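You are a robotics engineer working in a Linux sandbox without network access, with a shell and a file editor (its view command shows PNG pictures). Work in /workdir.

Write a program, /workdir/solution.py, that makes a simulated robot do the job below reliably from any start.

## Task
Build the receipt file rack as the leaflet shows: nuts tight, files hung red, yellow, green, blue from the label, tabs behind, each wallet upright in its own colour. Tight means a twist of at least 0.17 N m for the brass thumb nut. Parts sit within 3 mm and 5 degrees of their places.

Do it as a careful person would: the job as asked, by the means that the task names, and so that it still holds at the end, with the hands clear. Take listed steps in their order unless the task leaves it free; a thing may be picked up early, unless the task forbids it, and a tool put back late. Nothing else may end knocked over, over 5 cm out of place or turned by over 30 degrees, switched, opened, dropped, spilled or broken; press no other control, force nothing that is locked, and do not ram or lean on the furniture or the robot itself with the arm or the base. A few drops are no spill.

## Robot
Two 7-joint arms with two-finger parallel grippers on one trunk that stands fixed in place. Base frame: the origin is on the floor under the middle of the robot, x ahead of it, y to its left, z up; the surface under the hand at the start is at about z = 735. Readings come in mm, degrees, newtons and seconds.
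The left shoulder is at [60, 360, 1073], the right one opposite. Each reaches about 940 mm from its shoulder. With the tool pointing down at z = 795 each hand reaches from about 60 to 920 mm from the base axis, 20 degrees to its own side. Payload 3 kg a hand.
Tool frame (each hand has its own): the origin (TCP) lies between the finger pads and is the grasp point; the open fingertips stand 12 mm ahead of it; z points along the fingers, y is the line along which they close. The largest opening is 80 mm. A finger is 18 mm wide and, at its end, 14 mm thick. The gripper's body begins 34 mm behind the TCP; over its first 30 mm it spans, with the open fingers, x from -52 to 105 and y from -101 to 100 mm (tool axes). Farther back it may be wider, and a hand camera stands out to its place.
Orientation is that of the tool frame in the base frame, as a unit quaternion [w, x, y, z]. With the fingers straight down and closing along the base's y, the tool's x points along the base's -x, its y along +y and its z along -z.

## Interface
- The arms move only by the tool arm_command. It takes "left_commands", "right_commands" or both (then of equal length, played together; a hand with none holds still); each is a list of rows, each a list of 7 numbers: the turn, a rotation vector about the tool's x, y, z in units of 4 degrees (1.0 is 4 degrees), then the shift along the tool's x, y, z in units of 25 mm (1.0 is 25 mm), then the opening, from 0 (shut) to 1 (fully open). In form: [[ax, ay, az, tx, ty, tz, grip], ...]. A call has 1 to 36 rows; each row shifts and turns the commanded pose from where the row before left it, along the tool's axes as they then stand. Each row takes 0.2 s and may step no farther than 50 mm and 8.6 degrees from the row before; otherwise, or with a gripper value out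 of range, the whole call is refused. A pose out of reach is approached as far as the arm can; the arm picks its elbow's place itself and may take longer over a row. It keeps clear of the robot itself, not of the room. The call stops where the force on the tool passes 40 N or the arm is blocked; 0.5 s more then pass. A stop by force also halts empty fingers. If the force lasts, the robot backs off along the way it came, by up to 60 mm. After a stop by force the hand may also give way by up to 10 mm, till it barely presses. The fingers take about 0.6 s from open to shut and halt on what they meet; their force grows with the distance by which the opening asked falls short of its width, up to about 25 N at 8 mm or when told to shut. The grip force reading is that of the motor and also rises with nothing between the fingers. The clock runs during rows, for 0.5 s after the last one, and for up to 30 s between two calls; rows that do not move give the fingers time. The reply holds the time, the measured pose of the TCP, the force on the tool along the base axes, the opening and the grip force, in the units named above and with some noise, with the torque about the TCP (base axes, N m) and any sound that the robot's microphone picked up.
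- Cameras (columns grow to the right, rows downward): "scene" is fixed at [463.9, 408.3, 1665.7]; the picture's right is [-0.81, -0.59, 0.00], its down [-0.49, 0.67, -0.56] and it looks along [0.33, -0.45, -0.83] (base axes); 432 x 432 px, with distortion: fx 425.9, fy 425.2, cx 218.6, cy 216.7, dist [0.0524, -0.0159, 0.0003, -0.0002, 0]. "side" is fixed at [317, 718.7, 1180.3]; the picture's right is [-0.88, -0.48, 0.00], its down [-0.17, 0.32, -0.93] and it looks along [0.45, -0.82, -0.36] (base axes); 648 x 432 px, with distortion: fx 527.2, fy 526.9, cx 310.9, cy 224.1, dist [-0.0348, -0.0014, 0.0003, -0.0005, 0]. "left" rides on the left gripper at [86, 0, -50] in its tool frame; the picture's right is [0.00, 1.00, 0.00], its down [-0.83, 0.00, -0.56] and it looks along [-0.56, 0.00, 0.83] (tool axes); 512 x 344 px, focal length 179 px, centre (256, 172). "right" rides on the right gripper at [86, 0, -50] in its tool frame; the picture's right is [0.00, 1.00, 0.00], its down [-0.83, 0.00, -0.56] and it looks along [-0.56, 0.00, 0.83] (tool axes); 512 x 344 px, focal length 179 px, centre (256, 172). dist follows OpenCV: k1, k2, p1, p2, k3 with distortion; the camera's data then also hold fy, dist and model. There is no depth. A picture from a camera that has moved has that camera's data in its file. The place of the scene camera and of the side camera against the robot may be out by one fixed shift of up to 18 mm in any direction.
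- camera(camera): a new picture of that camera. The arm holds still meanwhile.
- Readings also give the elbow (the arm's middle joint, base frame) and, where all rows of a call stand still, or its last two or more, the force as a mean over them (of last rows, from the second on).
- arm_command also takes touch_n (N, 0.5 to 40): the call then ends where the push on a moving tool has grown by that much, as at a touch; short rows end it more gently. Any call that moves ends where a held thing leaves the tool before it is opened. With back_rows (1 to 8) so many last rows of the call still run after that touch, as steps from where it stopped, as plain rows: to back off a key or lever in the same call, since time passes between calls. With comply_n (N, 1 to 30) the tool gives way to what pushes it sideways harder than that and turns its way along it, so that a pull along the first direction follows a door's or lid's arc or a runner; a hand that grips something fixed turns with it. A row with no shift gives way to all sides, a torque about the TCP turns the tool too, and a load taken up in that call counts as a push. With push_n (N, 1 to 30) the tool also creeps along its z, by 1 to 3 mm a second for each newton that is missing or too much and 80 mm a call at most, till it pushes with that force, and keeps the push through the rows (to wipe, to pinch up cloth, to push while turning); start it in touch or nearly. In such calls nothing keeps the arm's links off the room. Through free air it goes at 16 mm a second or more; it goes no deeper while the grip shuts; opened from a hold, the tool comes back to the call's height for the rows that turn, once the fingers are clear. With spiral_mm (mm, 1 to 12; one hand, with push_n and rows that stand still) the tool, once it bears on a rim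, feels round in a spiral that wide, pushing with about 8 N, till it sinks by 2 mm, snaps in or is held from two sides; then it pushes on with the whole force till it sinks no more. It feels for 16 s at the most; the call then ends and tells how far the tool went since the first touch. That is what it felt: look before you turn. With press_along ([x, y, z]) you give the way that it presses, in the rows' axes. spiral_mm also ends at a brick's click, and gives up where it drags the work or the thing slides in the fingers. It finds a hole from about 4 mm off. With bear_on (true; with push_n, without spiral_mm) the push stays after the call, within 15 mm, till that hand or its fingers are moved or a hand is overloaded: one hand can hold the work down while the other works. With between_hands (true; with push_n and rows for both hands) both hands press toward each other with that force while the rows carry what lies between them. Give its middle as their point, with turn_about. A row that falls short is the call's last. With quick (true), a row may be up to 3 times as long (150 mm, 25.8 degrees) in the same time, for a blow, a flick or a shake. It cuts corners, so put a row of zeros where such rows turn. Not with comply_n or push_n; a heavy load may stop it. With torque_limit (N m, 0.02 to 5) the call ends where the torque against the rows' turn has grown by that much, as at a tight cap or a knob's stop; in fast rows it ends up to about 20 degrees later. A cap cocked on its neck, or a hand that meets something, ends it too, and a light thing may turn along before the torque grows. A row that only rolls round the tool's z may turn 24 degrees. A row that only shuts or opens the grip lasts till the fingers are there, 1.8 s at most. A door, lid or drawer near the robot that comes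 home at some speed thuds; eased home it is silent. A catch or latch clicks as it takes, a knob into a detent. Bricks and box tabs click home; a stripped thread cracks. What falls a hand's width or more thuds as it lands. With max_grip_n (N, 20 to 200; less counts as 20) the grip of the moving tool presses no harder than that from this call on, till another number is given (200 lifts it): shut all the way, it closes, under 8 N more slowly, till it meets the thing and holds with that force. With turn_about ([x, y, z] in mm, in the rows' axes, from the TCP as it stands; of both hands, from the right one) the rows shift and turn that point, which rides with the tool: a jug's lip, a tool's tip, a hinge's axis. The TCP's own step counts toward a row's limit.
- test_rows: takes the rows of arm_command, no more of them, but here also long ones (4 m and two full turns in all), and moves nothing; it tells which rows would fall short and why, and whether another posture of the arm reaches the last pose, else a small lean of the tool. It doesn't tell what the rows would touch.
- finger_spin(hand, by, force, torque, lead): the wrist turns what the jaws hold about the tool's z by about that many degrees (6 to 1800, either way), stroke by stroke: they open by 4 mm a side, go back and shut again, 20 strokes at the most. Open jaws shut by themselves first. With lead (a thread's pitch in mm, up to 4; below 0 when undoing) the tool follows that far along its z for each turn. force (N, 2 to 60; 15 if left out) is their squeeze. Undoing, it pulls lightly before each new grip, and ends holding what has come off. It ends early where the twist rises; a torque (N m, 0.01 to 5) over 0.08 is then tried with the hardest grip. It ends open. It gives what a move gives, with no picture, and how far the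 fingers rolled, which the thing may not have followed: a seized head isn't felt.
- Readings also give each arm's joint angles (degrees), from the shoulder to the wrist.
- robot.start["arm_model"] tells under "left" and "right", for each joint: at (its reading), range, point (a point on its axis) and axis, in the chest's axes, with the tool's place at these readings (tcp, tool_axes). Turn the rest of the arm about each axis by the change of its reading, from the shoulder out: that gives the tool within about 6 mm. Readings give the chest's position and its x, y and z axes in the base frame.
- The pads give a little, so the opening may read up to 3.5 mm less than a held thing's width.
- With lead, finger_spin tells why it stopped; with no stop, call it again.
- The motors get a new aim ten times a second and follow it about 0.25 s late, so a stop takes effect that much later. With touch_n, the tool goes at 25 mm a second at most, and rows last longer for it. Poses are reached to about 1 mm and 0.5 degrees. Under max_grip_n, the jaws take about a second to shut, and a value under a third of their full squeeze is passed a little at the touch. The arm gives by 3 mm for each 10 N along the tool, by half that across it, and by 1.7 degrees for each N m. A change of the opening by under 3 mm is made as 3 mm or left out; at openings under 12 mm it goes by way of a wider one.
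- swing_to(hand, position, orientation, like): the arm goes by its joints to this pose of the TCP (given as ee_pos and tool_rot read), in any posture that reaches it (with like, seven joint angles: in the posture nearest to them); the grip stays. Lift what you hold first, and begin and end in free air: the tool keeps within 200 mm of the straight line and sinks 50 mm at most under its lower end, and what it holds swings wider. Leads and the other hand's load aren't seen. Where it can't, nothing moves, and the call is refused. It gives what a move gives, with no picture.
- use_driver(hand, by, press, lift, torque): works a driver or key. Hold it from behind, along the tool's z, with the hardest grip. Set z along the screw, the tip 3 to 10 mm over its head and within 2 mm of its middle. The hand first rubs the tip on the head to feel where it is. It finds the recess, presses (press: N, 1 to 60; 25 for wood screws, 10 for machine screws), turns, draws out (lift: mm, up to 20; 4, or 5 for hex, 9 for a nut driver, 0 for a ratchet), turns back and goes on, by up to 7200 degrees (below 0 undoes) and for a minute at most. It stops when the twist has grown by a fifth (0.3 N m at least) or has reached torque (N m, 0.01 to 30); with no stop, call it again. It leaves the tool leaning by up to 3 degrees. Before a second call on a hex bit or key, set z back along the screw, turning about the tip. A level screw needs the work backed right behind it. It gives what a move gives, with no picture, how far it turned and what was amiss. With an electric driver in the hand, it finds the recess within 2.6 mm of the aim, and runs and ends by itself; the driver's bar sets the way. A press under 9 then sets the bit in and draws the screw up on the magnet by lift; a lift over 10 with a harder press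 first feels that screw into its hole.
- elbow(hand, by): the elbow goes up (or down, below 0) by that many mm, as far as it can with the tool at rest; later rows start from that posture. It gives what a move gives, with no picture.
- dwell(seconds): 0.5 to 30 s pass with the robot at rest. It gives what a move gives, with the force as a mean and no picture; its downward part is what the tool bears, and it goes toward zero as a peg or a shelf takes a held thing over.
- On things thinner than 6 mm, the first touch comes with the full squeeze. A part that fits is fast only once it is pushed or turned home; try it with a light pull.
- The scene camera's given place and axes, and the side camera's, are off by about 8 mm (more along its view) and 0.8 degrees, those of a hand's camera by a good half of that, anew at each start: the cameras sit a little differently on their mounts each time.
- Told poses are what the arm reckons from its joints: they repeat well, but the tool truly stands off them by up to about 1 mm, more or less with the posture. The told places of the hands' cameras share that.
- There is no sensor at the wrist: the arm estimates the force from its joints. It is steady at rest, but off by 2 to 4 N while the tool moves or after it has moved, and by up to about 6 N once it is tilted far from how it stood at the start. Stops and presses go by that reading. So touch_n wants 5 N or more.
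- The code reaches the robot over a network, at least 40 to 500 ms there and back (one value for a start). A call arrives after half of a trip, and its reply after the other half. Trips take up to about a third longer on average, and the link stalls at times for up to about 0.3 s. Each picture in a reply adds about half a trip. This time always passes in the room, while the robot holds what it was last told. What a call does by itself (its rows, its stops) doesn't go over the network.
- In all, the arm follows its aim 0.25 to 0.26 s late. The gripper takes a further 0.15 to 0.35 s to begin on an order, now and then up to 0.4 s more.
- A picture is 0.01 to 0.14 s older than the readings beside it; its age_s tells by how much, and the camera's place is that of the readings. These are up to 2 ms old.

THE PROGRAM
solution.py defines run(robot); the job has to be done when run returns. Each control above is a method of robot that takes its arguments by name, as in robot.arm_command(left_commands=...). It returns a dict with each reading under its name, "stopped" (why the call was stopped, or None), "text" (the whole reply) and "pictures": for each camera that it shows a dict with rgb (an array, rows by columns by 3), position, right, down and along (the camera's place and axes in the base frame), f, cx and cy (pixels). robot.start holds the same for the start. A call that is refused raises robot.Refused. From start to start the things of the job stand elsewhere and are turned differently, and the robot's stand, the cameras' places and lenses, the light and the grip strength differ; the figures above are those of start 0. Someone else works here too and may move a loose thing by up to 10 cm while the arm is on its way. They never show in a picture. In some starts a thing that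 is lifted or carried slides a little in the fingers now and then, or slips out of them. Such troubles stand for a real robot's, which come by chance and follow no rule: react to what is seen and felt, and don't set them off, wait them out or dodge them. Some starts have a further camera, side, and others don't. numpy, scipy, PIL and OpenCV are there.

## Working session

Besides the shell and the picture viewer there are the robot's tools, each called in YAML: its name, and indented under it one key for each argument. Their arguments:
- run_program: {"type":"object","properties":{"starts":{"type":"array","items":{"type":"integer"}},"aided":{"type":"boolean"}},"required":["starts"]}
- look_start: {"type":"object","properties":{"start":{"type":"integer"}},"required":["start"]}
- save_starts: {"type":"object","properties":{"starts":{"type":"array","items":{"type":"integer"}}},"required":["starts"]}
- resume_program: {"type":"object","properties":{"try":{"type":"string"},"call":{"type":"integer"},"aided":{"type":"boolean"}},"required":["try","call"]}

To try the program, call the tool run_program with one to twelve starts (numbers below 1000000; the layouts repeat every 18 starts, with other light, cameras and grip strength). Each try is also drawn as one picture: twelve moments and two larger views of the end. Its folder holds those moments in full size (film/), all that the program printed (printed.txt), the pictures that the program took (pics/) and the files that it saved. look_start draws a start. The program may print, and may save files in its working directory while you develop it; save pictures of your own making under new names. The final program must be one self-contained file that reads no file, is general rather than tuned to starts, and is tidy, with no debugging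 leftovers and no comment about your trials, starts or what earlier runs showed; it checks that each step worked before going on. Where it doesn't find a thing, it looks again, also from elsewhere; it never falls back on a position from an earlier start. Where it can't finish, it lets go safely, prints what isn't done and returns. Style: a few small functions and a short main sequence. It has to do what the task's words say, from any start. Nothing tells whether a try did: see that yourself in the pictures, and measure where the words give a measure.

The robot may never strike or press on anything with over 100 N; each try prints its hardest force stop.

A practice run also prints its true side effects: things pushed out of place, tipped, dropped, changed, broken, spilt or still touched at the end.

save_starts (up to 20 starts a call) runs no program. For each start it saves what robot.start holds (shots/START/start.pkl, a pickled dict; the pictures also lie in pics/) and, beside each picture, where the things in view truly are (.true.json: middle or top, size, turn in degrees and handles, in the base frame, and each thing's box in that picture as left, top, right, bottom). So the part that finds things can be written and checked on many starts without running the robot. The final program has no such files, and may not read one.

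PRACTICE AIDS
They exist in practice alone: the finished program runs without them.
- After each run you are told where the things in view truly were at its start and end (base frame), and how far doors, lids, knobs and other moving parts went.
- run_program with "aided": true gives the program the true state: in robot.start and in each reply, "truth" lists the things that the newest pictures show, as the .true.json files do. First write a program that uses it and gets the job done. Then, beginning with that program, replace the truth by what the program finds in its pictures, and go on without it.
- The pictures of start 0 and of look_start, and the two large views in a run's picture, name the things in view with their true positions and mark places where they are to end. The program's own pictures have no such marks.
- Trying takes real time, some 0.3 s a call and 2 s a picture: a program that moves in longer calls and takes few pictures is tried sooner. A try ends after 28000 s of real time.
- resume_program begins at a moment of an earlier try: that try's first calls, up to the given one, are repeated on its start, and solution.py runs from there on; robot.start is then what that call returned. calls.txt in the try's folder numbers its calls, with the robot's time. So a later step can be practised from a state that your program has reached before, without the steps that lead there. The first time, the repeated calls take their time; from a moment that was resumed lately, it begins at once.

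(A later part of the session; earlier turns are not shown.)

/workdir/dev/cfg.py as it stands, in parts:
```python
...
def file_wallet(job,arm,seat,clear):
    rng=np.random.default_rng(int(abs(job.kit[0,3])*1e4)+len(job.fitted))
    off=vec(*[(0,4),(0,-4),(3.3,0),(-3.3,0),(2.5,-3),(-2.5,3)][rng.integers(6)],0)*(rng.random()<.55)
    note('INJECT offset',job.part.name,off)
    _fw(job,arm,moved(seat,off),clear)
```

run_program:
  starts: [153,157,158,159,160,161,162,163,164,165,166,167]

```text
start 153: the program ran to its end; ended at 1625 s after 977 calls; force stops 0; side effects: none; picture: runs/080_start153/film.png
truly, at the start (base frame, mm): granite weight middle [634.0, -324.0, 759.0], turned 3.0 degrees; square post middle [720.0, -168.0, 826.0], turned -90.0 degrees; square post middle [775.0, -168.0, 826.0], turned -90.0 degrees; square post middle [830.0, -168.0, 826.0], turned -90.0 degrees; square post middle [885.0, -168.0, 826.0], turned -90.0 degrees; file rail middle [610.0, 14.0, 755.0], turned -90.0 degrees; file rail middle [657.0, 14.0, 755.0], turned -90.0 degrees; red receipt file middle [795.0, 287.0, 817.0], turned 0.0 degrees; red paper wallet middle [810.0, -283.0, 812.0], turned 0.0 degrees; yellow receipt file middle [795.0, 419.0, 817.0], turned 0.0 degrees; yellow paper wallet middle [810.0, -387.0, 812.0], turned 0.0 degrees; green receipt file middle [795.0, 221.0, 817.0], turned 0.0 degrees; green paper wallet middle [810.0, -231.0, 812.0], turned 0.0 degrees; blue receipt file middle [795.0, 353.0, 817.0], turned 0.0 degrees; blue paper wallet middle [810.0, -335.0, 812.0], turned 0.0 degrees; brass thumb nut middle [618.0, 398.0, 751.0], turned 65.0 degrees
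truly, at the end (base frame, mm): granite weight middle [802.0, 13.0, 765.0], turned 90.0 degrees; square post middle [854.0, 119.0, 832.0], turned -92.0 degrees; square post middle [690.0, 119.0, 832.0], turned -93.0 degrees; square post middle [690.0, -93.0, 832.0], turned -93.0 degrees; square post middle [854.0, -93.0, 832.0], turned -93.0 degrees; file rail middle [771.0, -93.0, 905.0], turned -179.0 degrees; file rail middle [772.0, 119.0, 905.0], turned 1.0 degrees; red receipt file middle [721.0, 13.0, 863.0], turned -90.0 degrees; red paper wallet middle [722.0, 14.0, 862.0], turned 90.0 degrees; yellow receipt file middle [755.0, 13.0, 863.0], turned -90.0 degrees; yellow paper wallet middle [754.0, 14.0, 862.0], turned 90.0 degrees; green receipt file middle [789.0, 13.0, 863.0], turned -90.0 degrees; green paper wallet middle [790.0, 13.0, 862.0], turned 90.0 degrees; blue receipt file middle [823.0, 14.0, 863.0], turned -90.0 degrees; blue paper wallet middle [823.0, 14.0, 862.0], turned 90.0 degrees; brass thumb nut middle [691.0, -93.0, 915.0], turned 114.0 degrees
the near right post: the post slipped out of the fingers
the red file: the red file slipped out of the fingers

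start 157: the program ran to its end; ended at 1809 s after 1096 calls; force stops 0; side effects: none; picture: runs/080_start157/film.png
truly, at the start (base frame, mm): granite weight middle [615.0, -300.0, 759.0], turned -134.0 degrees; square post middle [720.0, -218.0, 826.0], turned -90.0 degrees; square post middle [775.0, -218.0, 826.0], turned -90.0 degrees; square post middle [830.0, -218.0, 826.0], turned -90.0 degrees; square post middle [885.0, -218.0, 826.0], turned -90.0 degrees; file rail middle [610.0, -36.0, 755.0], turned -90.0 degrees; file rail middle [657.0, -36.0, 755.0], turned -90.0 degrees; red receipt file middle [795.0, 237.0, 817.0], turned 0.0 degrees; red paper wallet middle [810.0, -333.0, 812.0], turned 0.0 degrees; yellow receipt file middle [795.0, 369.0, 817.0], turned 0.0 degrees; yellow paper wallet middle [810.0, -437.0, 812.0], turned 0.0 degrees; green receipt file middle [795.0, 171.0, 817.0], turned 0.0 degrees; green paper wallet middle [810.0, -281.0, 812.0], turned 0.0 degrees; blue receipt file middle [795.0, 303.0, 817.0], turned 0.0 degrees; blue paper wallet middle [810.0, -385.0, 812.0], turned 0.0 degrees; brass thumb nut middle [630.0, 329.0, 751.0], turned -90.0 degrees
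truly, at the end (base frame, mm): granite weight middle [802.0, -38.0, 765.0], turned -90.0 degrees; square post middle [855.0, 68.0, 832.0], turned -93.0 degrees; square post middle [691.0, 68.0, 832.0], turned -93.0 degrees; square post middle [690.0, -144.0, 832.0], turned -93.0 degrees; square post middle [854.0, -144.0, 832.0], turned -92.0 degrees; file rail middle [771.0, -144.0, 905.0], turned -180.0 degrees; file rail middle [772.0, 68.0, 905.0], turned 1.0 degrees; red receipt file middle [722.0, -38.0, 863.0], turned -90.0 degrees; red paper wallet middle [720.0, -39.0, 862.0], turned 90.0 degrees; yellow receipt file middle [756.0, -38.0, 863.0], turned -91.0 degrees; yellow paper wallet middle [759.0, -38.0, 862.0], turned 90.0 degrees; green receipt file middle [790.0, -39.0, 863.0], turned -90.0 degrees; green paper wallet middle [787.0, -40.0, 862.0], turned 90.0 degrees; blue receipt file middle [823.0, -39.0, 863.0], turned -90.0 degrees; blue paper wallet middle [825.0, -39.0, 862.0], turned 90.0 degrees; brass thumb nut middle [854.0, -144.0, 915.0], turned -54.0 degrees
the yellow wallet: the fingers came down on the yellow wallet
the yellow wallet: the fingers came down on the yellow wallet
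the yellow wallet: the fingers came down on the yellow wallet
the yellow wallet: the yellow wallet is nowhere in sight
the yellow wallet: the fingers came down on the yellow wallet
the yellow wallet: the yellow wallet is nowhere in sight
the yellow wallet: the fingers came down on the yellow wallet
the yellow wallet: the yellow wallet is nowhere in sight
the yellow wallet: the fingers came down on the yellow wallet
NOT DONE the yellow wallet

start 158: the program ran to its end; ended at 2203 s after 1067 calls; force stops 0; side effects: none; picture: runs/080_start158/film.png
truly, at the start (base frame, mm): granite weight middle [673.0, -292.0, 759.0], turned 99.0 degrees; square post middle [720.0, -168.0, 826.0], turned -90.0 degrees; square post middle [775.0, -168.0, 826.0], turned -90.0 degrees; square post middle [830.0, -168.0, 826.0], turned -90.0 degrees; square post middle [885.0, -168.0, 826.0], turned -90.0 degrees; file rail middle [610.0, 14.0, 755.0], turned -90.0 degrees; file rail middle [657.0, 14.0, 755.0], turned -90.0 degrees; red receipt file middle [795.0, 287.0, 817.0], turned 0.0 degrees; red paper wallet middle [810.0, -283.0, 812.0], turned 0.0 degrees; yellow receipt file middle [795.0, 419.0, 817.0], turned 0.0 degrees; yellow paper wallet middle [810.0, -387.0, 812.0], turned 0.0 degrees; green receipt file middle [795.0, 221.0, 817.0], turned 0.0 degrees; green paper wallet middle [810.0, -231.0, 812.0], turned 0.0 degrees; blue receipt file middle [795.0, 353.0, 817.0], turned 0.0 degrees; blue paper wallet middle [810.0, -335.0, 812.0], turned 0.0 degrees; brass thumb nut middle [630.0, 379.0, 751.0], turned -90.0 degrees
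truly, at the end (base frame, mm): granite weight middle [802.0, 12.0, 765.0], turned -90.0 degrees; square post middle [854.0, 118.0, 832.0], turned -91.0 degrees; square post middle [690.0, 117.0, 832.0], turned -93.0 degrees; square post middle [691.0, -95.0, 832.0], turned -93.0 degrees; square post middle [855.0, -94.0, 832.0], turned -92.0 degrees; file rail middle [772.0, -94.0, 905.0], turned -179.0 degrees; file rail middle [772.0, 117.0, 905.0], turned 1.0 degrees; red receipt file middle [721.0, 11.0, 863.0], turned -89.0 degrees; red paper wallet middle [721.0, 11.0, 862.0], turned 90.0 degrees; yellow receipt file middle [755.0, 12.0, 863.0], turned -90.0 degrees; yellow paper wallet middle [755.0, 11.0, 862.0], turned 90.0 degrees; green receipt file middle [790.0, 11.0, 863.0], turned -90.0 degrees; green paper wallet middle [787.0, 12.0, 862.0], turned 90.0 degrees; blue receipt file middle [823.0, 11.0, 863.0], turned -90.0 degrees; blue paper wallet middle [821.0, 13.0, 862.0], turned 90.0 degrees; brass thumb nut middle [691.0, -95.0, 915.0], turned -52.0 degrees
the weight: the weight slipped out of the fingers
the near right nut: the nut slipped out of the fingers

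start 159: the program ran to its end; ended at 1692 s after 1012 calls; force stops 0; side effects: none; picture: runs/080_start159/film.png
truly, at the start (base frame, mm): granite weight middle [627.0, -383.0, 759.0], turned -169.0 degrees; square post middle [720.0, -168.0, 826.0], turned -90.0 degrees; square post middle [775.0, -168.0, 826.0], turned -90.0 degrees; square post middle [830.0, -168.0, 826.0], turned -90.0 degrees; square post middle [885.0, -168.0, 826.0], turned -90.0 degrees; file rail middle [610.0, 14.0, 755.0], turned -90.0 degrees; file rail middle [657.0, 14.0, 755.0], turned -90.0 degrees; red receipt file middle [795.0, 287.0, 817.0], turned 0.0 degrees; red paper wallet middle [810.0, -283.0, 812.0], turned 0.0 degrees; yellow receipt file middle [795.0, 419.0, 817.0], turned 0.0 degrees; yellow paper wallet middle [810.0, -387.0, 812.0], turned 0.0 degrees; green receipt file middle [795.0, 221.0, 817.0], turned 0.0 degrees; green paper wallet middle [810.0, -231.0, 812.0], turned 0.0 degrees; blue receipt file middle [795.0, 353.0, 817.0], turned 0.0 degrees; blue paper wallet middle [810.0, -335.0, 812.0], turned 0.0 degrees; brass thumb nut middle [630.0, 397.0, 751.0], turned -14.0 degrees
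truly, at the end (base frame, mm): granite weight middle [803.0, 11.0, 765.0], turned -90.0 degrees; square post middle [855.0, 117.0, 832.0], turned -91.0 degrees; square post middle [691.0, 118.0, 832.0], turned -93.0 degrees; square post middle [690.0, -94.0, 832.0], turned -93.0 degrees; square post middle [854.0, -95.0, 832.0], turned -93.0 degrees; file rail middle [772.0, -95.0, 905.0], turned -180.0 degrees; file rail middle [773.0, 118.0, 905.0], turned 1.0 degrees; red receipt file middle [721.0, 11.0, 863.0], turned -90.0 degrees; red paper wallet middle [722.0, 12.0, 862.0], turned 89.0 degrees; yellow receipt file middle [755.0, 11.0, 863.0], turned -90.0 degrees; yellow paper wallet middle [757.0, 11.0, 862.0], turned 89.0 degrees; green receipt file middle [789.0, 11.0, 863.0], turned -90.0 degrees; green paper wallet middle [790.0, 11.0, 862.0], turned 90.0 degrees; blue receipt file middle [824.0, 10.0, 863.0], turned -90.0 degrees; blue paper wallet middle [824.0, 10.0, 862.0], turned 89.0 degrees; brass thumb nut middle [690.0, -94.0, 915.0], turned 35.0 degrees

start 160: the program ran to its end; ended at 1660 s after 974 calls; force stops 0; side effects: none; picture: runs/080_start160/film.png
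truly, at the start (base frame, mm): granite weight middle [613.0, -387.0, 759.0], turned -24.0 degrees; square post middle [720.0, -218.0, 826.0], turned -90.0 degrees; square post middle [775.0, -218.0, 826.0], turned -90.0 degrees; square post middle [830.0, -218.0, 826.0], turned -90.0 degrees; square post middle [885.0, -218.0, 826.0], turned -90.0 degrees; file rail middle [610.0, -36.0, 755.0], turned -90.0 degrees; file rail middle [657.0, -36.0, 755.0], turned -90.0 degrees; red receipt file middle [795.0, 237.0, 817.0], turned 0.0 degrees; red paper wallet middle [810.0, -333.0, 812.0], turned 0.0 degrees; yellow receipt file middle [795.0, 369.0, 817.0], turned 0.0 degrees; yellow paper wallet middle [810.0, -437.0, 812.0], turned 0.0 degrees; green receipt file middle [795.0, 171.0, 817.0], turned 0.0 degrees; green paper wallet middle [810.0, -281.0, 812.0], turned 0.0 degrees; blue receipt file middle [795.0, 303.0, 817.0], turned 0.0 degrees; blue paper wallet middle [810.0, -385.0, 812.0], turned 0.0 degrees; brass thumb nut middle [630.0, 329.0, 751.0], turned -90.0 degrees
truly, at the end (base frame, mm): granite weight middle [802.0, -37.0, 765.0], turned 90.0 degrees; square post middle [856.0, 69.0, 832.0], turned -91.0 degrees; square post middle [691.0, 70.0, 832.0], turned -92.0 degrees; square post middle [690.0, -142.0, 832.0], turned -93.0 degrees; square post middle [854.0, -143.0, 832.0], turned -93.0 degrees; file rail middle [771.0, -142.0, 905.0], turned -180.0 degrees; file rail middle [774.0, 69.0, 905.0], turned 1.0 degrees; red receipt file middle [722.0, -37.0, 863.0], turned -90.0 degrees; red paper wallet middle [720.0, -35.0, 862.0], turned 90.0 degrees; yellow receipt file middle [756.0, -36.0, 863.0], turned -90.0 degrees; yellow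 paper wallet middle [756.0, -37.0, 862.0], turned 90.0 degrees; green receipt file middle [789.0, -37.0, 863.0], turned -90.0 degrees; green paper wallet middle [789.0, -37.0, 862.0], turned 90.0 degrees; blue receipt file middle [825.0, -37.0, 863.0], turned -90.0 degrees; blue paper wallet middle [825.0, -38.0, 862.0], turned 90.0 degrees; brass thumb nut middle [854.0, -143.0, 915.0], turned -64.0 degrees
the near left nut: the grip closed to 0.0 mm on a part of 22 mm

start 161: the program ran to its end; ended at 1782 s after 1033 calls; force stops 0; side effects: none; picture: runs/080_start161/film.png
truly, at the start (base frame, mm): granite weight middle [626.0, -394.0, 759.0], turned 60.0 degrees; square post middle [720.0, -218.0, 826.0], turned -90.0 degrees; square post middle [775.0, -218.0, 826.0], turned -90.0 degrees; square post middle [830.0, -218.0, 826.0], turned -90.0 degrees; square post middle [885.0, -218.0, 826.0], turned -90.0 degrees; file rail middle [610.0, -36.0, 755.0], turned -90.0 degrees; file rail middle [657.0, -36.0, 755.0], turned -90.0 degrees; red receipt file middle [795.0, 237.0, 817.0], turned 0.0 degrees; red paper wallet middle [810.0, -333.0, 812.0], turned 0.0 degrees; yellow receipt file middle [795.0, 369.0, 817.0], turned 0.0 degrees; yellow paper wallet middle [810.0, -437.0, 812.0], turned 0.0 degrees; green receipt file middle [795.0, 171.0, 817.0], turned 0.0 degrees; green paper wallet middle [810.0, -281.0, 812.0], turned 0.0 degrees; blue receipt file middle [795.0, 303.0, 817.0], turned 0.0 degrees; blue paper wallet middle [810.0, -385.0, 812.0], turned 0.0 degrees; brass thumb nut middle [610.0, 324.0, 751.0], turned -97.0 degrees
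truly, at the end (base frame, mm): granite weight middle [803.0, -38.0, 765.0], turned 90.0 degrees; square post middle [855.0, 68.0, 832.0], turned -91.0 degrees; square post middle [691.0, 68.0, 832.0], turned -92.0 degrees; square post middle [691.0, -144.0, 832.0], turned -93.0 degrees; square post middle [855.0, -144.0, 832.0], turned -92.0 degrees; file rail middle [772.0, -144.0, 905.0], turned -179.0 degrees; file rail middle [772.0, 68.0, 905.0], turned 1.0 degrees; red receipt file middle [721.0, -38.0, 863.0], turned -90.0 degrees; red paper wallet middle [720.0, -38.0, 862.0], turned 90.0 degrees; yellow receipt file middle [756.0, -37.0, 863.0], turned -90.0 degrees; yellow paper wallet middle [755.0, -38.0, 862.0], turned 90.0 degrees; green receipt file middle [789.0, -37.0, 863.0], turned -90.0 degrees; green paper wallet middle [790.0, -38.0, 862.0], turned 90.0 degrees; blue receipt file middle [825.0, -38.0, 863.0], turned -90.0 degrees; blue paper wallet middle [824.0, -38.0, 862.0], turned 90.0 degrees; brass thumb nut middle [691.0, -144.0, 915.0], turned -50.0 degrees

start 162: the program ran to its end; ended at 2763 s after 1591 calls; force stops 0; side effects: none; picture: runs/080_start162/film.png
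truly, at the start (base frame, mm): granite weight middle [614.0, -413.0, 759.0], turned -114.0 degrees; square post middle [720.0, -268.0, 826.0], turned -90.0 degrees; square post middle [775.0, -268.0, 826.0], turned -90.0 degrees; square post middle [830.0, -268.0, 826.0], turned -90.0 degrees; square post middle [885.0, -268.0, 826.0], turned -90.0 degrees; file rail middle [610.0, -86.0, 755.0], turned -90.0 degrees; file rail middle [657.0, -86.0, 755.0], turned -90.0 degrees; red receipt file middle [795.0, 187.0, 817.0], turned 0.0 degrees; red paper wallet middle [810.0, -383.0, 812.0], turned 0.0 degrees; yellow receipt file middle [795.0, 319.0, 817.0], turned 0.0 degrees; yellow paper wallet middle [810.0, -487.0, 812.0], turned 0.0 degrees; green receipt file middle [795.0, 121.0, 817.0], turned 0.0 degrees; green paper wallet middle [810.0, -331.0, 812.0], turned 0.0 degrees; blue receipt file middle [795.0, 253.0, 817.0], turned 0.0 degrees; blue paper wallet middle [810.0, -435.0, 812.0], turned 0.0 degrees; brass thumb nut middle [630.0, 279.0, 751.0], turned -90.0 degrees
truly, at the end (base frame, mm): granite weight middle [814.0, -121.0, 765.0], turned -94.0 degrees; square post middle [877.0, -20.0, 833.0], turned -96.0 degrees; square post middle [713.0, -8.0, 838.0], turned -97.0 degrees; square post middle [696.0, -220.0, 832.0], turned -94.0 degrees; square post middle [859.0, -231.0, 832.0], turned -96.0 degrees; file rail middle [777.0, -225.0, 905.0], turned 176.0 degrees; file rail middle [798.0, -15.0, 908.0], turned -4.0 degrees; red receipt file middle [789.0, 150.0, 817.0], turned 2.0 degrees; red paper wallet middle [819.0, -420.0, 812.0], turned 2.0 degrees; yellow receipt file middle [785.0, 282.0, 817.0], turned 2.0 degrees; yellow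 paper wallet middle [822.0, -524.0, 812.0], turned 2.0 degrees; green receipt file middle [790.0, 84.0, 817.0], turned 1.0 degrees; green paper wallet middle [817.0, -368.0, 812.0], turned 2.0 degrees; blue receipt file middle [787.0, 216.0, 817.0], turned 2.0 degrees; blue paper wallet middle [820.0, -472.0, 812.0], turned 2.0 degrees; brass thumb nut middle [879.0, -20.0, 915.0], turned -107.0 degrees
the near left nut: the nut is not on its stud
the near right nut: the nut is not in sight
the near right nut: the nut is not in sight
the near right nut: the nut cannot be put to rights
the near right nut: the nut cannot be put to rights
the near right nut: the fingers came down on the nut
the near right nut: the fingers came down on the nut
the near right nut: the fingers came down on the nut
the near right nut: the nut lies where the hands cannot get at it
the near right nut: the fingers came down on the nut
NOT DONE the near right nut

start 163: the program ran to its end; ended at 1679 s after 924 calls; force stops 0; side effects: none; picture: runs/080_start163/film.png
truly, at the start (base frame, mm): granite weight middle [612.0, -281.0, 759.0], turned 171.0 degrees; square post middle [720.0, -168.0, 826.0], turned -90.0 degrees; square post middle [775.0, -168.0, 826.0], turned -90.0 degrees; square post middle [830.0, -168.0, 826.0], turned -90.0 degrees; square post middle [885.0, -168.0, 826.0], turned -90.0 degrees; file rail middle [610.0, 14.0, 755.0], turned -90.0 degrees; file rail middle [657.0, 14.0, 755.0], turned -90.0 degrees; red receipt file middle [795.0, 287.0, 817.0], turned 0.0 degrees; red paper wallet middle [810.0, -283.0, 812.0], turned 0.0 degrees; yellow receipt file middle [795.0, 419.0, 817.0], turned 0.0 degrees; yellow paper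 wallet middle [810.0, -387.0, 812.0], turned 0.0 degrees; green receipt file middle [795.0, 221.0, 817.0], turned 0.0 degrees; green paper wallet middle [810.0, -231.0, 812.0], turned 0.0 degrees; blue receipt file middle [795.0, 353.0, 817.0], turned 0.0 degrees; blue paper wallet middle [810.0, -335.0, 812.0], turned 0.0 degrees; brass thumb nut middle [630.0, 379.0, 751.0], turned -90.0 degrees
truly, at the end (base frame, mm): granite weight middle [802.0, 12.0, 765.0], turned -90.0 degrees; square post middle [855.0, 118.0, 832.0], turned -91.0 degrees; square post middle [691.0, 118.0, 832.0], turned -92.0 degrees; square post middle [690.0, -94.0, 832.0], turned -93.0 degrees; square post middle [854.0, -94.0, 832.0], turned -93.0 degrees; file rail middle [771.0, -93.0, 905.0], turned -180.0 degrees; file rail middle [772.0, 118.0, 905.0], turned 0.0 degrees; red receipt file middle [721.0, 11.0, 863.0], turned -90.0 degrees; red paper wallet middle [721.0, 12.0, 862.0], turned 90.0 degrees; yellow receipt file middle [756.0, 12.0, 863.0], turned -91.0 degrees; yellow paper wallet middle [756.0, 13.0, 862.0], turned 89.0 degrees; green receipt file middle [790.0, 12.0, 863.0], turned -90.0 degrees; green paper wallet middle [790.0, 13.0, 862.0], turned 90.0 degrees; blue receipt file middle [824.0, 12.0, 863.0], turned -90.0 degrees; blue paper wallet middle [826.0, 10.0, 862.0], turned 90.0 degrees; brass thumb nut middle [691.0, 118.0, 915.0], turned -84.0 degrees

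start 164: the program ran to its end; ended at 1938 s after 1005 calls; force stops 0; side effects: none; picture: runs/080_start164/film.png
truly, at the start (base frame, mm): granite weight middle [663.0, -397.0, 759.0], turned -99.0 degrees; square post middle [720.0, -268.0, 826.0], turned -90.0 degrees; square post middle [775.0, -268.0, 826.0], turned -90.0 degrees; square post middle [830.0, -268.0, 826.0], turned -90.0 degrees; square post middle [885.0, -268.0, 826.0], turned -90.0 degrees; file rail middle [610.0, -86.0, 755.0], turned -90.0 degrees; file rail middle [657.0, -86.0, 755.0], turned -90.0 degrees; red receipt file middle [795.0, 187.0, 817.0], turned 0.0 degrees; red paper wallet middle [810.0, -383.0, 812.0], turned 0.0 degrees; yellow receipt file middle [795.0, 319.0, 817.0], turned 0.0 degrees; yellow paper wallet middle [810.0, -487.0, 812.0], turned 0.0 degrees; green receipt file middle [795.0, 121.0, 817.0], turned 0.0 degrees; green paper wallet middle [810.0, -331.0, 812.0], turned 0.0 degrees; blue receipt file middle [795.0, 253.0, 817.0], turned 0.0 degrees; blue paper wallet middle [810.0, -435.0, 812.0], turned 0.0 degrees; brass thumb nut middle [639.0, 283.0, 751.0], turned -100.0 degrees
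truly, at the end (base frame, mm): granite weight middle [801.0, -86.0, 765.0], turned 90.0 degrees; square post middle [854.0, 20.0, 832.0], turned -93.0 degrees; square post middle [690.0, 20.0, 832.0], turned -93.0 degrees; square post middle [690.0, -192.0, 832.0], turned -93.0 degrees; square post middle [854.0, -192.0, 832.0], turned -92.0 degrees; file rail middle [772.0, -192.0, 905.0], turned -179.0 degrees; file rail middle [773.0, 20.0, 905.0], turned 0.0 degrees; red receipt file middle [720.0, -86.0, 863.0], turned -90.0 degrees; red paper wallet middle [721.0, -85.0, 862.0], turned 90.0 degrees; yellow receipt file middle [755.0, -86.0, 863.0], turned -90.0 degrees; yellow paper wallet middle [755.0, -87.0, 862.0], turned 90.0 degrees; green receipt file middle [788.0, -87.0, 863.0], turned -90.0 degrees; green paper wallet middle [789.0, -87.0, 862.0], turned 90.0 degrees; blue receipt file middle [822.0, -86.0, 863.0], turned -90.0 degrees; blue paper wallet middle [822.0, -85.0, 862.0], turned 89.0 degrees; brass thumb nut middle [690.0, 20.0, 915.0], turned -105.0 degrees

start 165: the program ran to its end; ended at 1852 s after 1069 calls; force stops 0; side effects: none; picture: runs/080_start165/film.png
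truly, at the start (base frame, mm): granite weight middle [672.0, -371.0, 759.0], turned -108.0 degrees; square post middle [720.0, -168.0, 826.0], turned -90.0 degrees; square post middle [775.0, -168.0, 826.0], turned -90.0 degrees; square post middle [830.0, -168.0, 826.0], turned -90.0 degrees; square post middle [885.0, -168.0, 826.0], turned -90.0 degrees; file rail middle [610.0, 14.0, 755.0], turned -90.0 degrees; file rail middle [657.0, 14.0, 755.0], turned -90.0 degrees; red receipt file middle [795.0, 287.0, 817.0], turned 0.0 degrees; red paper wallet middle [810.0, -283.0, 812.0], turned 0.0 degrees; yellow receipt file middle [795.0, 419.0, 817.0], turned 0.0 degrees; yellow paper wallet middle [810.0, -387.0, 812.0], turned 0.0 degrees; green receipt file middle [795.0, 221.0, 817.0], turned 0.0 degrees; green paper wallet middle [810.0, -231.0, 812.0], turned 0.0 degrees; blue receipt file middle [795.0, 353.0, 817.0], turned 0.0 degrees; blue paper wallet middle [810.0, -335.0, 812.0], turned 0.0 degrees; brass thumb nut middle [630.0, 379.0, 751.0], turned -90.0 degrees
truly, at the end (base frame, mm): granite weight middle [802.0, 14.0, 765.0], turned -91.0 degrees; square post middle [855.0, 120.0, 832.0], turned -91.0 degrees; square post middle [692.0, 121.0, 832.0], turned 88.0 degrees; square post middle [690.0, -91.0, 832.0], turned -93.0 degrees; square post middle [853.0, -93.0, 832.0], turned -93.0 degrees; file rail middle [771.0, -92.0, 905.0], turned -180.0 degrees; file rail middle [773.0, 119.0, 905.0], turned 0.0 degrees; red receipt file middle [721.0, 15.0, 863.0], turned -91.0 degrees; red paper wallet middle [721.0, 16.0, 862.0], turned 89.0 degrees; yellow receipt file middle [755.0, 14.0, 863.0], turned -91.0 degrees; yellow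 paper wallet middle [757.0, 15.0, 862.0], turned 89.0 degrees; green receipt file middle [789.0, 14.0, 863.0], turned -90.0 degrees; green paper wallet middle [790.0, 14.0, 862.0], turned 89.0 degrees; blue receipt file middle [823.0, 14.0, 863.0], turned -90.0 degrees; blue paper wallet middle [825.0, 13.0, 862.0], turned 89.0 degrees; brass thumb nut middle [855.0, 120.0, 915.0], turned -88.0 degrees
the weight: the weight slipped out of the fingers
the near left post: the post slipped out of the fingers

start 166: the program ran to its end; ended at 3028 s after 1266 calls; force stops 0; side effects: none; picture: runs/080_start166/film.png
truly, at the start (base frame, mm): granite weight middle [645.0, -433.0, 759.0], turned -115.0 degrees; square post middle [720.0, -218.0, 826.0], turned -90.0 degrees; square post middle [775.0, -218.0, 826.0], turned -90.0 degrees; square post middle [830.0, -218.0, 826.0], turned -90.0 degrees; square post middle [885.0, -218.0, 826.0], turned -90.0 degrees; file rail middle [610.0, -36.0, 755.0], turned -90.0 degrees; file rail middle [657.0, -36.0, 755.0], turned -90.0 degrees; red receipt file middle [795.0, 237.0, 817.0], turned 0.0 degrees; red paper wallet middle [810.0, -333.0, 812.0], turned 0.0 degrees; yellow receipt file middle [795.0, 369.0, 817.0], turned 0.0 degrees; yellow paper wallet middle [810.0, -437.0, 812.0], turned 0.0 degrees; green receipt file middle [795.0, 171.0, 817.0], turned 0.0 degrees; green paper wallet middle [810.0, -281.0, 812.0], turned 0.0 degrees; blue receipt file middle [795.0, 303.0, 817.0], turned 0.0 degrees; blue paper wallet middle [810.0, -385.0, 812.0], turned 0.0 degrees; brass thumb nut middle [630.0, 329.0, 751.0], turned -90.0 degrees
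truly, at the end (base frame, mm): granite weight middle [799.0, -36.0, 765.0], turned -90.0 degrees; square post middle [718.0, -217.0, 826.0], turned -90.0 degrees; square post middle [773.0, -217.0, 826.0], turned -90.0 degrees; square post middle [828.0, -217.0, 826.0], turned -90.0 degrees; square post middle [883.0, -217.0, 826.0], turned -90.0 degrees; file rail middle [570.0, -32.0, 738.0], turned -87.0 degrees; file rail middle [574.0, -55.0, 744.0], turned -91.0 degrees; red receipt file middle [793.0, 238.0, 817.0], turned 0.0 degrees; red paper wallet middle [808.0, -332.0, 812.0], turned 0.0 degrees; yellow receipt file middle [793.0, 370.0, 817.0], turned 0.0 degrees; yellow paper wallet middle [808.0, -436.0, 812.0], turned 0.0 degrees; green receipt file middle [793.0, 172.0, 817.0], turned 0.0 degrees; green paper wallet middle [808.0, -280.0, 812.0], turned 0.0 degrees; blue receipt file middle [793.0, 304.0, 817.0], turned 0.0 degrees; blue paper wallet middle [808.0, -384.0, 812.0], turned 0.0 degrees; brass thumb nut middle [628.0, 330.0, 751.0], turned -90.0 degrees
the weight: the weight does not lie flat in its pocket
the weight: the weight cannot be put to rights
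the weight: the weight cannot be put to rights
the weight: the weight cannot be put to rights
the weight: the weight cannot be put to rights
the weight: the weight cannot be put to rights
the weight: the weight cannot be put to rights
the weight: the weight is nowhere in sight
the weight: the weight cannot be put to rights
NOT DONE the weight

start 167: the program ran to its end; ended at 2232 s after 1069 calls; force stops 0; side effects: none; picture: runs/080_start167/film.png
truly, at the start (base frame, mm): granite weight middle [626.0, -325.0, 759.0], turned 152.0 degrees; square post middle [720.0, -168.0, 826.0], turned -90.0 degrees; square post middle [775.0, -168.0, 826.0], turned -90.0 degrees; square post middle [830.0, -168.0, 826.0], turned -90.0 degrees; square post middle [885.0, -168.0, 826.0], turned -90.0 degrees; file rail middle [610.0, 14.0, 755.0], turned -90.0 degrees; file rail middle [657.0, 14.0, 755.0], turned -90.0 degrees; red receipt file middle [795.0, 287.0, 817.0], turned 0.0 degrees; red paper wallet middle [810.0, -283.0, 812.0], turned 0.0 degrees; yellow receipt file middle [795.0, 419.0, 817.0], turned 0.0 degrees; yellow paper wallet middle [810.0, -387.0, 812.0], turned 0.0 degrees; green receipt file middle [795.0, 221.0, 817.0], turned 0.0 degrees; green paper wallet middle [810.0, -231.0, 812.0], turned 0.0 degrees; blue receipt file middle [795.0, 353.0, 817.0], turned 0.0 degrees; blue paper wallet middle [810.0, -335.0, 812.0], turned 0.0 degrees; brass thumb nut middle [630.0, 379.0, 751.0], turned -90.0 degrees
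truly, at the end (base frame, mm): granite weight middle [802.0, 11.0, 765.0], turned -90.0 degrees; square post middle [854.0, 117.0, 832.0], turned -92.0 degrees; square post middle [690.0, 117.0, 832.0], turned -93.0 degrees; square post middle [690.0, -95.0, 832.0], turned -93.0 degrees; square post middle [854.0, -95.0, 832.0], turned -92.0 degrees; file rail middle [772.0, -95.0, 905.0], turned -179.0 degrees; file rail middle [772.0, 117.0, 905.0], turned 1.0 degrees; red receipt file middle [721.0, 11.0, 863.0], turned -90.0 degrees; red paper wallet middle [721.0, 11.0, 862.0], turned 90.0 degrees; yellow receipt file middle [756.0, 9.0, 863.0], turned -90.0 degrees; yellow paper wallet middle [756.0, 10.0, 862.0], turned 90.0 degrees; green receipt file middle [789.0, 11.0, 863.0], turned -90.0 degrees; green paper wallet middle [789.0, 11.0, 862.0], turned 90.0 degrees; blue receipt file middle [823.0, 11.0, 863.0], turned -90.0 degrees; blue paper wallet middle [823.0, 11.0, 862.0], turned 91.0 degrees; brass thumb nut middle [854.0, -95.0, 915.0], turned -46.0 degrees
```

```bash
cd /workdir; for r in runs/080_*; do echo $r; grep -h "INJECT\|filed\|shifted" $r/log.txt | cut -c1-110 | awk '{printf "%s | ", $0; if ($2=="filed") printf "\n"}' | sed 's/  */ /g; s/INJECT offset//g; s/ wallet//g'; done | head -100
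```

```text
runs/080_start153
[829]  green [ 0. -0. 0.] | [845] filed 845 1.0 [1.54 0.36 0. ] 0.83 | 
[859]  red [-0. 0. 0.] | [875] filed 875 1.0 [1.36 0.55 0. ] 0.98 | 
[892]  blue [ 0. -4. 0.] | [910] filed 910 0.98 [ 1.06 -4.7 0. ] 0.96 | 
[919] shifted [ 0.35 0.06 2.89 0.04 -0.08 0. ] 10.6 | [926] filed 926 1.0 [-0.26 0.12 0. ] 0.92 | 
[940]  yellow [-0. 0. 0.] | [957] filed 957 1.0 [ 2.57 -0.55 0. ] 0.97 | 
[964] shifted [ 0.34 0.26 2.12 0.04 0.08 -0. ] 10.6 | [971] filed 971 1.0 [-0.22 -0.05 0. ] 1.0 | 
runs/080_start157
[764]  green [-3.3 0. 0. ] | [781] filed 781 0.85 [-2.95 -0.23 0. ] 0.98 | 
[788] shifted [ 0.01 -0.2 2.69 0.12 0. -0.01] 10.5 | [794] filed 794 0.82 [-2.19 -0.63 0. ] 0.81 | 
[808]  red [-0. 0. 0.] | [824] filed 824 1.0 [-1.62 0.16 0. ] 1.0 | 
[841]  blue [ 2.5 -3. 0. ] | [857] filed 857 1.0 [ 2.15 -2.49 0. ] 0.9 | 
[866] shifted [ 0.16 0.4 1.87 0.12 -0.15 0.01] 10.5 | [873] filed 873 1.0 [1.51 0.69 0. ] 0.77 | 
[887]  yellow [3.3 0. 0. ] | [904] filed 904 1.0 [3.88 0.35 0. ] 0.81 | 
[927] filed 927 1.0 [4.44 0.29 0. ] 0.94 | 
[930] filed 930 1.0 [4.31 0.31 0. ] 0.97 | 
[953] filed 953 1.0 [3.89 0.78 0. ] 0.88 | 
[956] filed 956 1.0 [3.67 1.17 0. ] 0.91 | 
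[994] filed 994 1.0 [3.68 0.72 0. ] 1.0 | 
[997] filed 997 1.0 [3.83 1.11 0. ] 1.0 | 
[1036] filed 1036 1.0 [4.26 0.27 0. ] 0.97 | 
[1039] filed 1039 1.0 [4.3 0.31 0. ] 0.94 | 
[1077] filed 1077 1.0 [4.37 0.3 0. ] 0.94 | 
[1080] filed 1080 1.0 [3.95 0.86 0. ] 0.94 | 
runs/080_start158
[917]  green [0. 4. 0.] | [934] filed 934 1.0 [1.16 3.7 0. ] 0.75 | 
[941] shifted [-0.38 0.13 1.53 0.17 0. 0.19] 10.5 | [947] filed 947 1.0 [-1.43 0.08 0. ] 0.88 | 
[961]  red [0. 0. 0.] | [978] filed 978 1.0 [ 1.15 -0.48 0. ] 1.0 | 
[994]  blue [-2.5 3. 0. ] | [1012] filed 1012 0.67 [-2.72 2.59 0. ] 0.85 | 
[1021] shifted [-0.24 -0.12 1.59 -0.03 0.03 0.08] 10.5 | [1028] filed 1028 1.0 [-1.31 0.45 0. ] 0.79 | 
[1043]  yellow [0. 0. 0.] | [1061] filed 1061 1.0 [ 0.33 -0.86 0. ] 0.97 | 
runs/080_start159
[860]  green [ 0. -0. 0.] | [877] filed 877 1.0 [ 0.24 -0.7 0. ] 0.79 | 
[891]  red [0. 0. 0.] | [908] filed 908 1.0 [ 0.11 -0.49 0. ] 0.92 | 
[924]  blue [ 2.5 -3. 0. ] | [941] filed 941 1.0 [ 1.71 -3.51 0. ] 0.91 | 
[950] shifted [-0.58 -0.27 1.94 -0.1 -0. -0.17] 10.6 | [958] filed 958 0.92 [ 0.85 -0.59 0. ] 1.0 | 
[973]  yellow [3.3 0. 0. ] | [992] filed 992 1.0 [ 4.05 -1.1 0. ] 0.9 | 
[999] shifted [-0.43 0.1 1.79 -0.12 0.05 -0.08] 10.6 | [1006] filed 1006 1.0 [ 1.86 -1.22 0. ] 1.0 | 
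runs/080_start160
[837]  green [ 0. -0. 0.] | [854] filed 854 0.99 [-0.54 0.16 0. ] 0.81 | 
[869]  red [-3.3 0. 0. ] | [884] filed 884 1.0 [-3.51 0.33 0. ] 0.92 | 
[895] shifted [ 0.4 -0.35 1.97 -0.21 0.18 0.14] 10.6 | [901] filed 901 1.0 [-1.18 1.3 0. ] 0.83 | 
[917]  blue [ 0. -0. 0.] | [935] filed 935 1.0 [ 0.7 -0.06 0. ] 0.74 | 
[950]  yellow [ 0. -0. 0.] | [968] filed 968 1.0 [-0.45 0.02 0. ] 1.0 | 
runs/080_start161
[890]  green [0. 0. 0.] | [906] filed 906 1.0 [ 0.76 -0.3 0. ] 0.85 | 
[920]  red [-3.3 0. 0. ] | [935] filed 935 1.0 [-3.24 0.51 0. ] 0.96 | 
[945] shifted [-0.21 -0.24 1.41 -0.12 -0.28 0.06] 10.8 | [951] filed 951 1.0 [-1.12 -0.17 0. ] 1.0 | 
[967]  blue [0. 0. 0.] | [985] filed 985 1.0 [0.49 0.07 0. ] 0.98 | 
[999]  yellow [ 0. -4. 0.] | [1015] filed 1015 1.0 [-0.07 -3.22 0. ] 1.0 | 
[1021] shifted [ 0.34 0.28 1.83 -0.1 -0.1 -0.12] 10.8 | [1027] filed 1027 1.0 [-0.61 -0.38 0. ] 1.0 | 
runs/080_start162
runs/080_start163
[777]  green [0. 0. 0.] | [793] filed 793 1.0 [1.13 0.01 0. ] 0.88 | 
[807]  red [ 0. -0. 0.] | [823] filed 823 1.0 [0.36 0.38 0. ] 1.0 | 
[839]  blue [ 0. -4. 0.] | [857] filed 857 1.0 [-1.26 -3.1 0. ] 0.72 | 
[866] shifted [ 0.09 0.35 1.18 -0.15 0.1 0.14] 10.5 | [873] filed 873 1.0 [ 2.2 -1.2 0. ] 0.79 | 
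[887]  yellow [0. 4. 0.] | [904] filed 904 1.0 [0.02 3.79 0. ] 0.78 | 
[911] shifted [ 0.18 0.44 2.49 0.06 -0.1 -0.06] 10.5 | [918] filed 918 1.0 [0.93 1.15 0. ] 1.0 | 
runs/080_start164
[846]  green [-3.3 0. 0. ] | [863] filed 863 0.93 [-3.11 0.18 0. ] 0.77 | 
[870] shifted [ 0.53 0.9 2.08 -0.1 0.15 -0.16] 10.8 | [876] filed 876 0.97 [-1.87 2.45 0. ] 0.75 | 
[883] shifted [ 0.33 -0.27 2.67 0.08 0.23 -0.15] 10.8 | [889] filed 889 1.0 [ 0.47 -0.46 0. ] 0.77 | 
[903]  red [0. 0. 0.] | [918] filed 918 1.0 [0.07 0.49 0. ] 0.96 | 
[934]  blue [-3.3 0. 0. ] | [950] filed 950 1.0 [-2.5 0.83 0. ] 0.85 | 
[960] shifted [ 0. 0.35 2.23 -0.23 0.1 -0.15] 10.8 | [967] filed 967 1.0 [-0.54 0.16 0. ] 0.86 | 
[981]  yellow [0. 0. 0.] | [999] filed 999 1.0 [-0.55 0.09 0. ] 1.0 | 
runs/080_start165
[915]  green [0. 0. 0.] | [932] filed 932 1.0 [ 1.21 -0.41 0. ] 0.83 | 
[946]  red [-3.3 0. 0. ] | [963] filed 963 1.0 [-3.87 0.23 0. ] 0.98 | 
[974] shifted [ 0.27 -0.37 1.88 -0.23 0. 0.09] 10.5 | [980] filed 980 1.0 [-0.76 0.29 0. ] 0.94 | 
[996]  blue [ 0. -4. 0.] | [1014] filed 1014 1.0 [ 0.62 -4.6 0. ] 0.87 | 
[1024] shifted [-0.17 0.57 1.43 -0.29 0.36 0.07] 10.5 | [1031] filed 1031 1.0 [ 1.6 -0.5 0. ] 0.96 | 
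[1045]  yellow [ 0. -0. 0.] | [1063] filed 1063 1.0 [0.68 0.95 0. ] 0.93 | 
runs/080_start166
runs/080_start167
[887]  green [ 0. -4. 0.] | [905] filed 905 1.0 [-0.84 -4.78 0. ] 0.75 | 
[912] shifted [-0.28 -0.1 2.13 0.05 0. 0.07] 10.8 | [918] filed 918 1.0 [ 0.25 -0.27 0. ] 0.85 | 
[932]  red [0. 4. 0.] | [950] filed 950 1.0 [-0.67 3.96 0. ] 0.9 | 
[961] shifted [-0.07 -0.03 2.12 -0.1 0.15 0.14] 10.8 | [967] filed 967 1.0 [-0.4 -0.25 0. ] 0.92 | 
[983]  blue [0. 4. 0.] | [1001] filed 1001 1.0 [-1.82 3.7 0. ] 0.76 | 
[1010] shifted [-0.27 0.07 2.37 0.27 0.18 0.02] 10.8 | [1017] filed 1017 1.0 [-0.46 0.74 0. ] 0.93 | 
[1032]  yellow [ 2.5 -3. 0. ] | [1050] filed 1050 1.0 [ 2.64 -3.28 0. ] 0.94 | 
[1056] shifted [ 0.34 0.55 1.96 0.2 -0.21 0.01] 10.8 | [1063] filed 1063 1.0 [ 0.27 -0.62 0. ] 0.91 | 
```

```bash
cd /workdir; sed -n 20,75p runs/080_start166/log.txt | cut -c1-190; cat src/40_weight.py
```

```text
[81] locate red wallet 81 [ 808.05 -334.    880.     -0.56] 0.59 0.76
[84] locate blue wallet 84 [ 810.24 -385.02  880.     -0.05] 0.61 0.83
[87] locate yellow wallet 87 [ 807.63 -436.58  880.     -1.03] 0.59 0.76
[88] == checkpoint 3 call 88 t 110.2
[91] base 91 [771.29 -35.85 765.99  -0.28] 1.0
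[95] locate weight 95 [ 644.75 -433.74  774.     64.41] 0.99 0.88
[99] locate weight 99 [ 644.39 -433.19  774.     64.69] 1.0 0.95
[101]   r 12 touch_n=5 at [ 644.01 -432.19  788.67] err [-0.37  0.95  8.97] [0.1 0.1 0. ] f [-0.6 -1.3  1.8] t [ 0.2  -0.05  0.06] w 0.0 row 10 (right hand): TOUCH; the commanded pose now li
[102]   r 4 push_n=18 at [ 644.41 -432.19  788.67] err [ 0.03  0.98 -0.  ] [-0.  -0.2  0. ] f [-8.9 -0.4 20.1] t [0.23 0.08 0.06] w 0.0 
[103]   r 13 push_n=18 at [ 617.51 -414.19  788.67] err [ 3.68 -3.02  0.02] [-0.2 -0.9 -0.2] f [ 5.4 -4.7 18.9] t [-0.03 -0.2  -0.19] w 0.0 
[110] locate weight 110 [ 629.02 -422.68  774.     64.94] 0.97 0.94
[116] locate weight 116 [ 629.22 -422.94  774.     65.02] 1.0 0.97
[118]   r 12 touch_n=5 at [ 629.01 -423.29  788.77] err [-0.18 -0.33  9.12] [-0.   0.1 -0.3] f [ 0.4 -2.3  1.3] t [ 0.1   0.19 -0.08] w 0.0 row 10 (right hand): TOUCH; the commanded pose now
[119]   r 4 push_n=18 at [ 629.31 -423.39  788.67] err [ 0.08 -0.45 -0.1 ] [-0.1 -0.2 -0.1] f [-6.6 -1.3 19. ] t [ 0.16  0.15 -0.06] w 0.0 
[120]   r 8 push_n=18 at [ 617.91 -414.49  788.37] err [ 3.81 -2.85 -0.31] [-0.2 -0.8 -0.4] f [ 3.6 -5.8 17.8] t [ 0.28 -0.16 -0.31] w 0.0 
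[124] elbow [236.9, -440.0, 1335.2] [-34.9, 22.8, 25.8, 128.9, 26.5, 27.2, -99.4] [ 613.61 -421.49  853.17] 36.9, -440.0, 1335.2]
right hand out of reach, approached as far as the arm can: row 1
chest position: [-0.1, 0.0, 1073.0]
chest axes: [[1.0, 0.0, 0.0001], [0.0, 1.0, -0.0001], [-0.0001, 0.0001, 1.0]]
[128] locate weight 128 [ 618.78 -414.11  774.     70.1 ] 0.97 0.9
[130]   r 5 touch_n=5 at [ 616.11 -422.19  771.27] err [ 0.07 -0.56 -0.72] [0.1 0.4 0.1] f [-2.6  0.   0.8] t [ 0.08 -0.33 -0.18] w 79.6 
[136] sight weight 136 [-0.14  0.2   0.82 -0.06  0.44 -0.22] 0.84
[139]   r 3 touch_n=5.0 at [799.41 -42.09 794.97] err [ 0.13 -0.03 -0.42] [0.2 0.1 0.2] f [-3.6 -1.3 -2.5] t [ 0.05 -0.18 -0.21] w 50.0 
[141]   r 10 touch_n=8 at [800.91 -45.59 784.17] err [ 1.47 -1.02  0.53] [ 0.1  0.2 -0.1] f [ 1.9  0.4 -1. ] t [-0.04 -0.22 -0.06] w 50.0 
[146]   r 12 touch_n=5 at [796.91 -36.59 800.57] err [ 0.57 -0.59 15.26] [ 0.1  0.3 -0.1] f [ 0.2 -0.2  0.8] t [ 0.13 -0.09 -0.04] w 0.0 row 6 (right hand): TOUCH; the commanded pose now lie
[146] weight high 6.22
[147] the weight: the weight does not lie flat in its pocket
[147]   where set_weight:941 <- attempt:1900
[147] REPORT left [ 480.  350. 1040.   -0.    0.    0.] False
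[147] REPORT right [796. -36. 840.  -0.  20.   0.] False
[148] TRUTH []
[152] swing right [ 0.21 -0.09  0.07] 0.4 [0.5, -20.0, 0.8, 144.8, 0.5, 55.0, 1.2]
[162] match weight [156, 159, 162] [806.54 -35.32 760.89  90.     2.07 -19.24] 1.0 0.92 0.76
[162] flips [ 10.23 139.05 129.96  48.63]
[162] hunted weight [801.6  -35.83 775.05  90.     2.07 -19.24] 19.35
[164] swing right [-0.29 -0.19  0.17] 0.11 [1.4, -20.1, 0.1, 144.8, 0.0, 55.2, 1.5]
[165] test 7 every row is in reach
[165] slide right [801.6  -60.31 786.66   0.    -0.     0.  ] [-135.    0.    0.]
[167]   r 20 touch_n=5 at [802.01 -59.49 791.87] err [ 0.4   0.81 17.21] [-0.1  0.2 -0.2] f [-0.4  0.   2.7] t [ 0.11 -0.21 -0.11] w 0.0 row 13 (right hand): TOUCH; the commanded pose now li
[168]   r 4 push_n=7 at [802.51 -59.39 791.87] err [ 0.91  0.91 -0.  ] [ 0.   0.1 -0.2] f [-3.9 -1.6  7.5] t [ 0.11 -0.19 -0.06] w 0.0 
[170]   r 37 push_n=7 at [668.01 -59.39 777.77] err [  1.41   0.91 -14.1 ] [ 0.  -0.2  0.1] f [ 3.5 -1.3  6.9] t [ 0.01  0.11 -0.23] w 0.0 
[174] swing right [ 0.01 -0.09 -0.53] 0.28 [2.4, -19.9, -1.0, 144.7, -0.2, 55.3, 1.4]
[183] match weight [177, 180, 183] [804.71 -37.4  768.99  90.9    1.44  25.74] 0.96 0.93 0.77
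[183] flips [121.74 181.28 187.19 134.79]
[183] hunted weight [811.23 -37.64 782.5  -89.1   -1.44 -25.74] 25.78
[185] swing left [ 0.5 -0.1 -0.2] 0.26 [0.6, -19.9, 0.8, 144.7, 0.1, 55.2, 1.3]
[186] test 7 every row is in reach
[186] slide right [806.96 -37.64 794.25   0.    20.     0.  ] [-189.66 -109.5     0.  ]
[189]   r 20 touch_n=5 at [807.21 -37.09 794.07] err [ 0.26  0.58 11.85] [ 0.3 -0.   0.2] f [ 0.7 -0.2  2.1] t [ 0.    0.09 -0.25] w 0.0 row 17 (right hand): TOUCH; the commanded pose now li
[190]   r 4 push_n=7 at [807.31 -37.09 794.07] err [0.35 0.56 0.  ] [ 0.3 -0.1  0.3] f [-1.8 -1.6  8. ] t [-0.05  0.16 -0.26] w 0.0 
[192]   r 58 push_n=7 at [ 618.71 -146.49  762.97] err [  1.37   0.62 -31.12] [ 0.2 -0.5 -0.1] f [4.3 1.3 6.2] t [ 0.1   0.16 -0.06] w 0.0 
[203] match weight [197, 200, 203] [801.98 -37.32 772.57 -91.22   0.71 -23.49] 0.91 0.9 0.71
[203] flips [217.01 247.3  255.95 228.54]
[203] hunted weight [807.96 -37.27 786.33  88.78  -0.71  23.49] 23.5
[205] swing right [-0.19  0.41 -0.13] 0.41 [0.2, -20.0, 1.2, 144.7, 0.8, 55.2, 0.6]
[206] test 7 every row is in reach
# ---------------------------------------------------------------- weight

WEIGHT_GRIP = hand(-8, 0, -2, 0, 22)


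def take_weight(job, arm):
    """Picks the weight up, after sliding it out from where the wallets or the wall hinder the arm."""
    arm.grip = 80.
    T = seek(arm, WEIGHT, job.loose, [(130, 6), (220, 6), FIX, (90, 9), FIX], hand(560, job.loose[1, 3], 1000))
    for _ in range(5):
        T = T if abs(yaw_of(T) + 15) < 90 else T @ pose(yaw=180)
        tool = T @ WEIGHT_GRIP
        foremost = apply(tool, HAND[:3, 0])[..., 0].max()
        by = vec(min(0, job.kit[0, 3] - 87 - foremost), max(0, 25 - off_wall(job, tool)), 0)
        hindered = np.linalg.norm(by) > 3
        if hindered:
            arm.move(hand(*at(T) + (-20, 0, 130), 0, 15))
        else:
            arm.move(moved(tool, (0, 0, 160)), moved(tool, (0, 0, 90)))
        seen = seek(arm, WEIGHT, T, [(110, 5), (110, 5), FIX, (90, 9), FIX], arm.aim)
        if distance(seen, T) > 12 or abs(yaw_of(inv(T) @ seen)) > 8:
            arm.move(raised(arm.aim, 930))
        elif hindered:
            drag(arm, at(seen), by + 4 * unit(by), 18)
            seen, arm.grip = moved(seen, by), 80.
        else:
            return grasp(job, arm, seen, WEIGHT_GRIP)
        T = seen
    raise Trouble("the weight cannot be got at")


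def carry_weight(job, arm, seat):
    """Goes round the posts, over the rails, to just above the pocket."""
    lane = job.kit @ pose(-205, -40, 70)
    arm.glide(raised(arm.aim, lane[2, 3] - 33), step=15)
    arm.glide(shifted_to(arm.aim, lane[0, 3], arm.aim[1, 3]), shifted_to(arm.aim, *at(lane)[:2]),
              shifted_to(holding_at(arm, moved(seat, (0, 0, 36))), lane[0, 3], lane[1, 3] + 60), step=25)


def lower_weight(job, arm):
    """Dips one corner of the held weight into the pocket, nests it there, and levels the rest."""
    def corner(x, y, z, pitch, tip):
        return holding_at(arm, job.base @ pose(*POCKET + (x - 25.7, y - 65.7, z), 0, pitch)
                          @ pose(0, 0, 0, 90, tip) @ pose(65, -25, 30))

    for _ in range(3):
        arm.move(corner(3, 4, 20, 8, 3), corner(3, 4, 7, 8, 3), step=25)
        sight(job, arm)
        arm.move(corner(3, 4, 5, 8, 3), within=1.5)
        if not arm.meets(corner(3, 4, -4, 8, 3)):
            arm.glide(corner(3, -1, -4, 8, 3), corner(3, -.5, -4, 8, 0), corner(-.7, -.5, -4, 8, 0), step=2, turn=1)
            pitch = reachable(arm, (2, 3, 4, 5, 6, 7, 8), lambda pitch: corner(0, 0, -11, pitch, 0))
            arm.feel(corner(-.3, 0, -10.5, pitch, 0), 8, 1)
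            arm.open(64)
            return arm.move(moved(arm.aim, (0, 0, 40)))
    raise Trouble("the weight does not go into its pocket")


def set_weight(job):
    arm = job.use(job.right)
    arm.grip = 80.
    arm.move(raised(arm.aim, 950), job.base @ hand(-70, 0, 130, 0, 10))
    find_base(job, arm.look())
    seat = pose(*POCKET + (0, 0, 14), 90)
    if distance(job.loose, job.base @ seat) > 8:
        arm.move(hand(560, job.base[1, 3] - 100, 1000))
        take_weight(job, arm)
        carry_weight(job, arm, job.base @ seat)
        lower_weight(job, arm)
    arm.move(job.base @ hand(*at(seat) + (-15, 0, 50), 0, 20))
    high = probe(arm, apply(job.base, at(seat) - (5, 0, 0)), 20)
    note("weight high", high)  #dev
    arm.glide(moved(arm.aim, (0, 0, 40)))
    if abs(high) > 2.5:
        raise Trouble("the weight does not lie flat in its pocket")
    return seat
```

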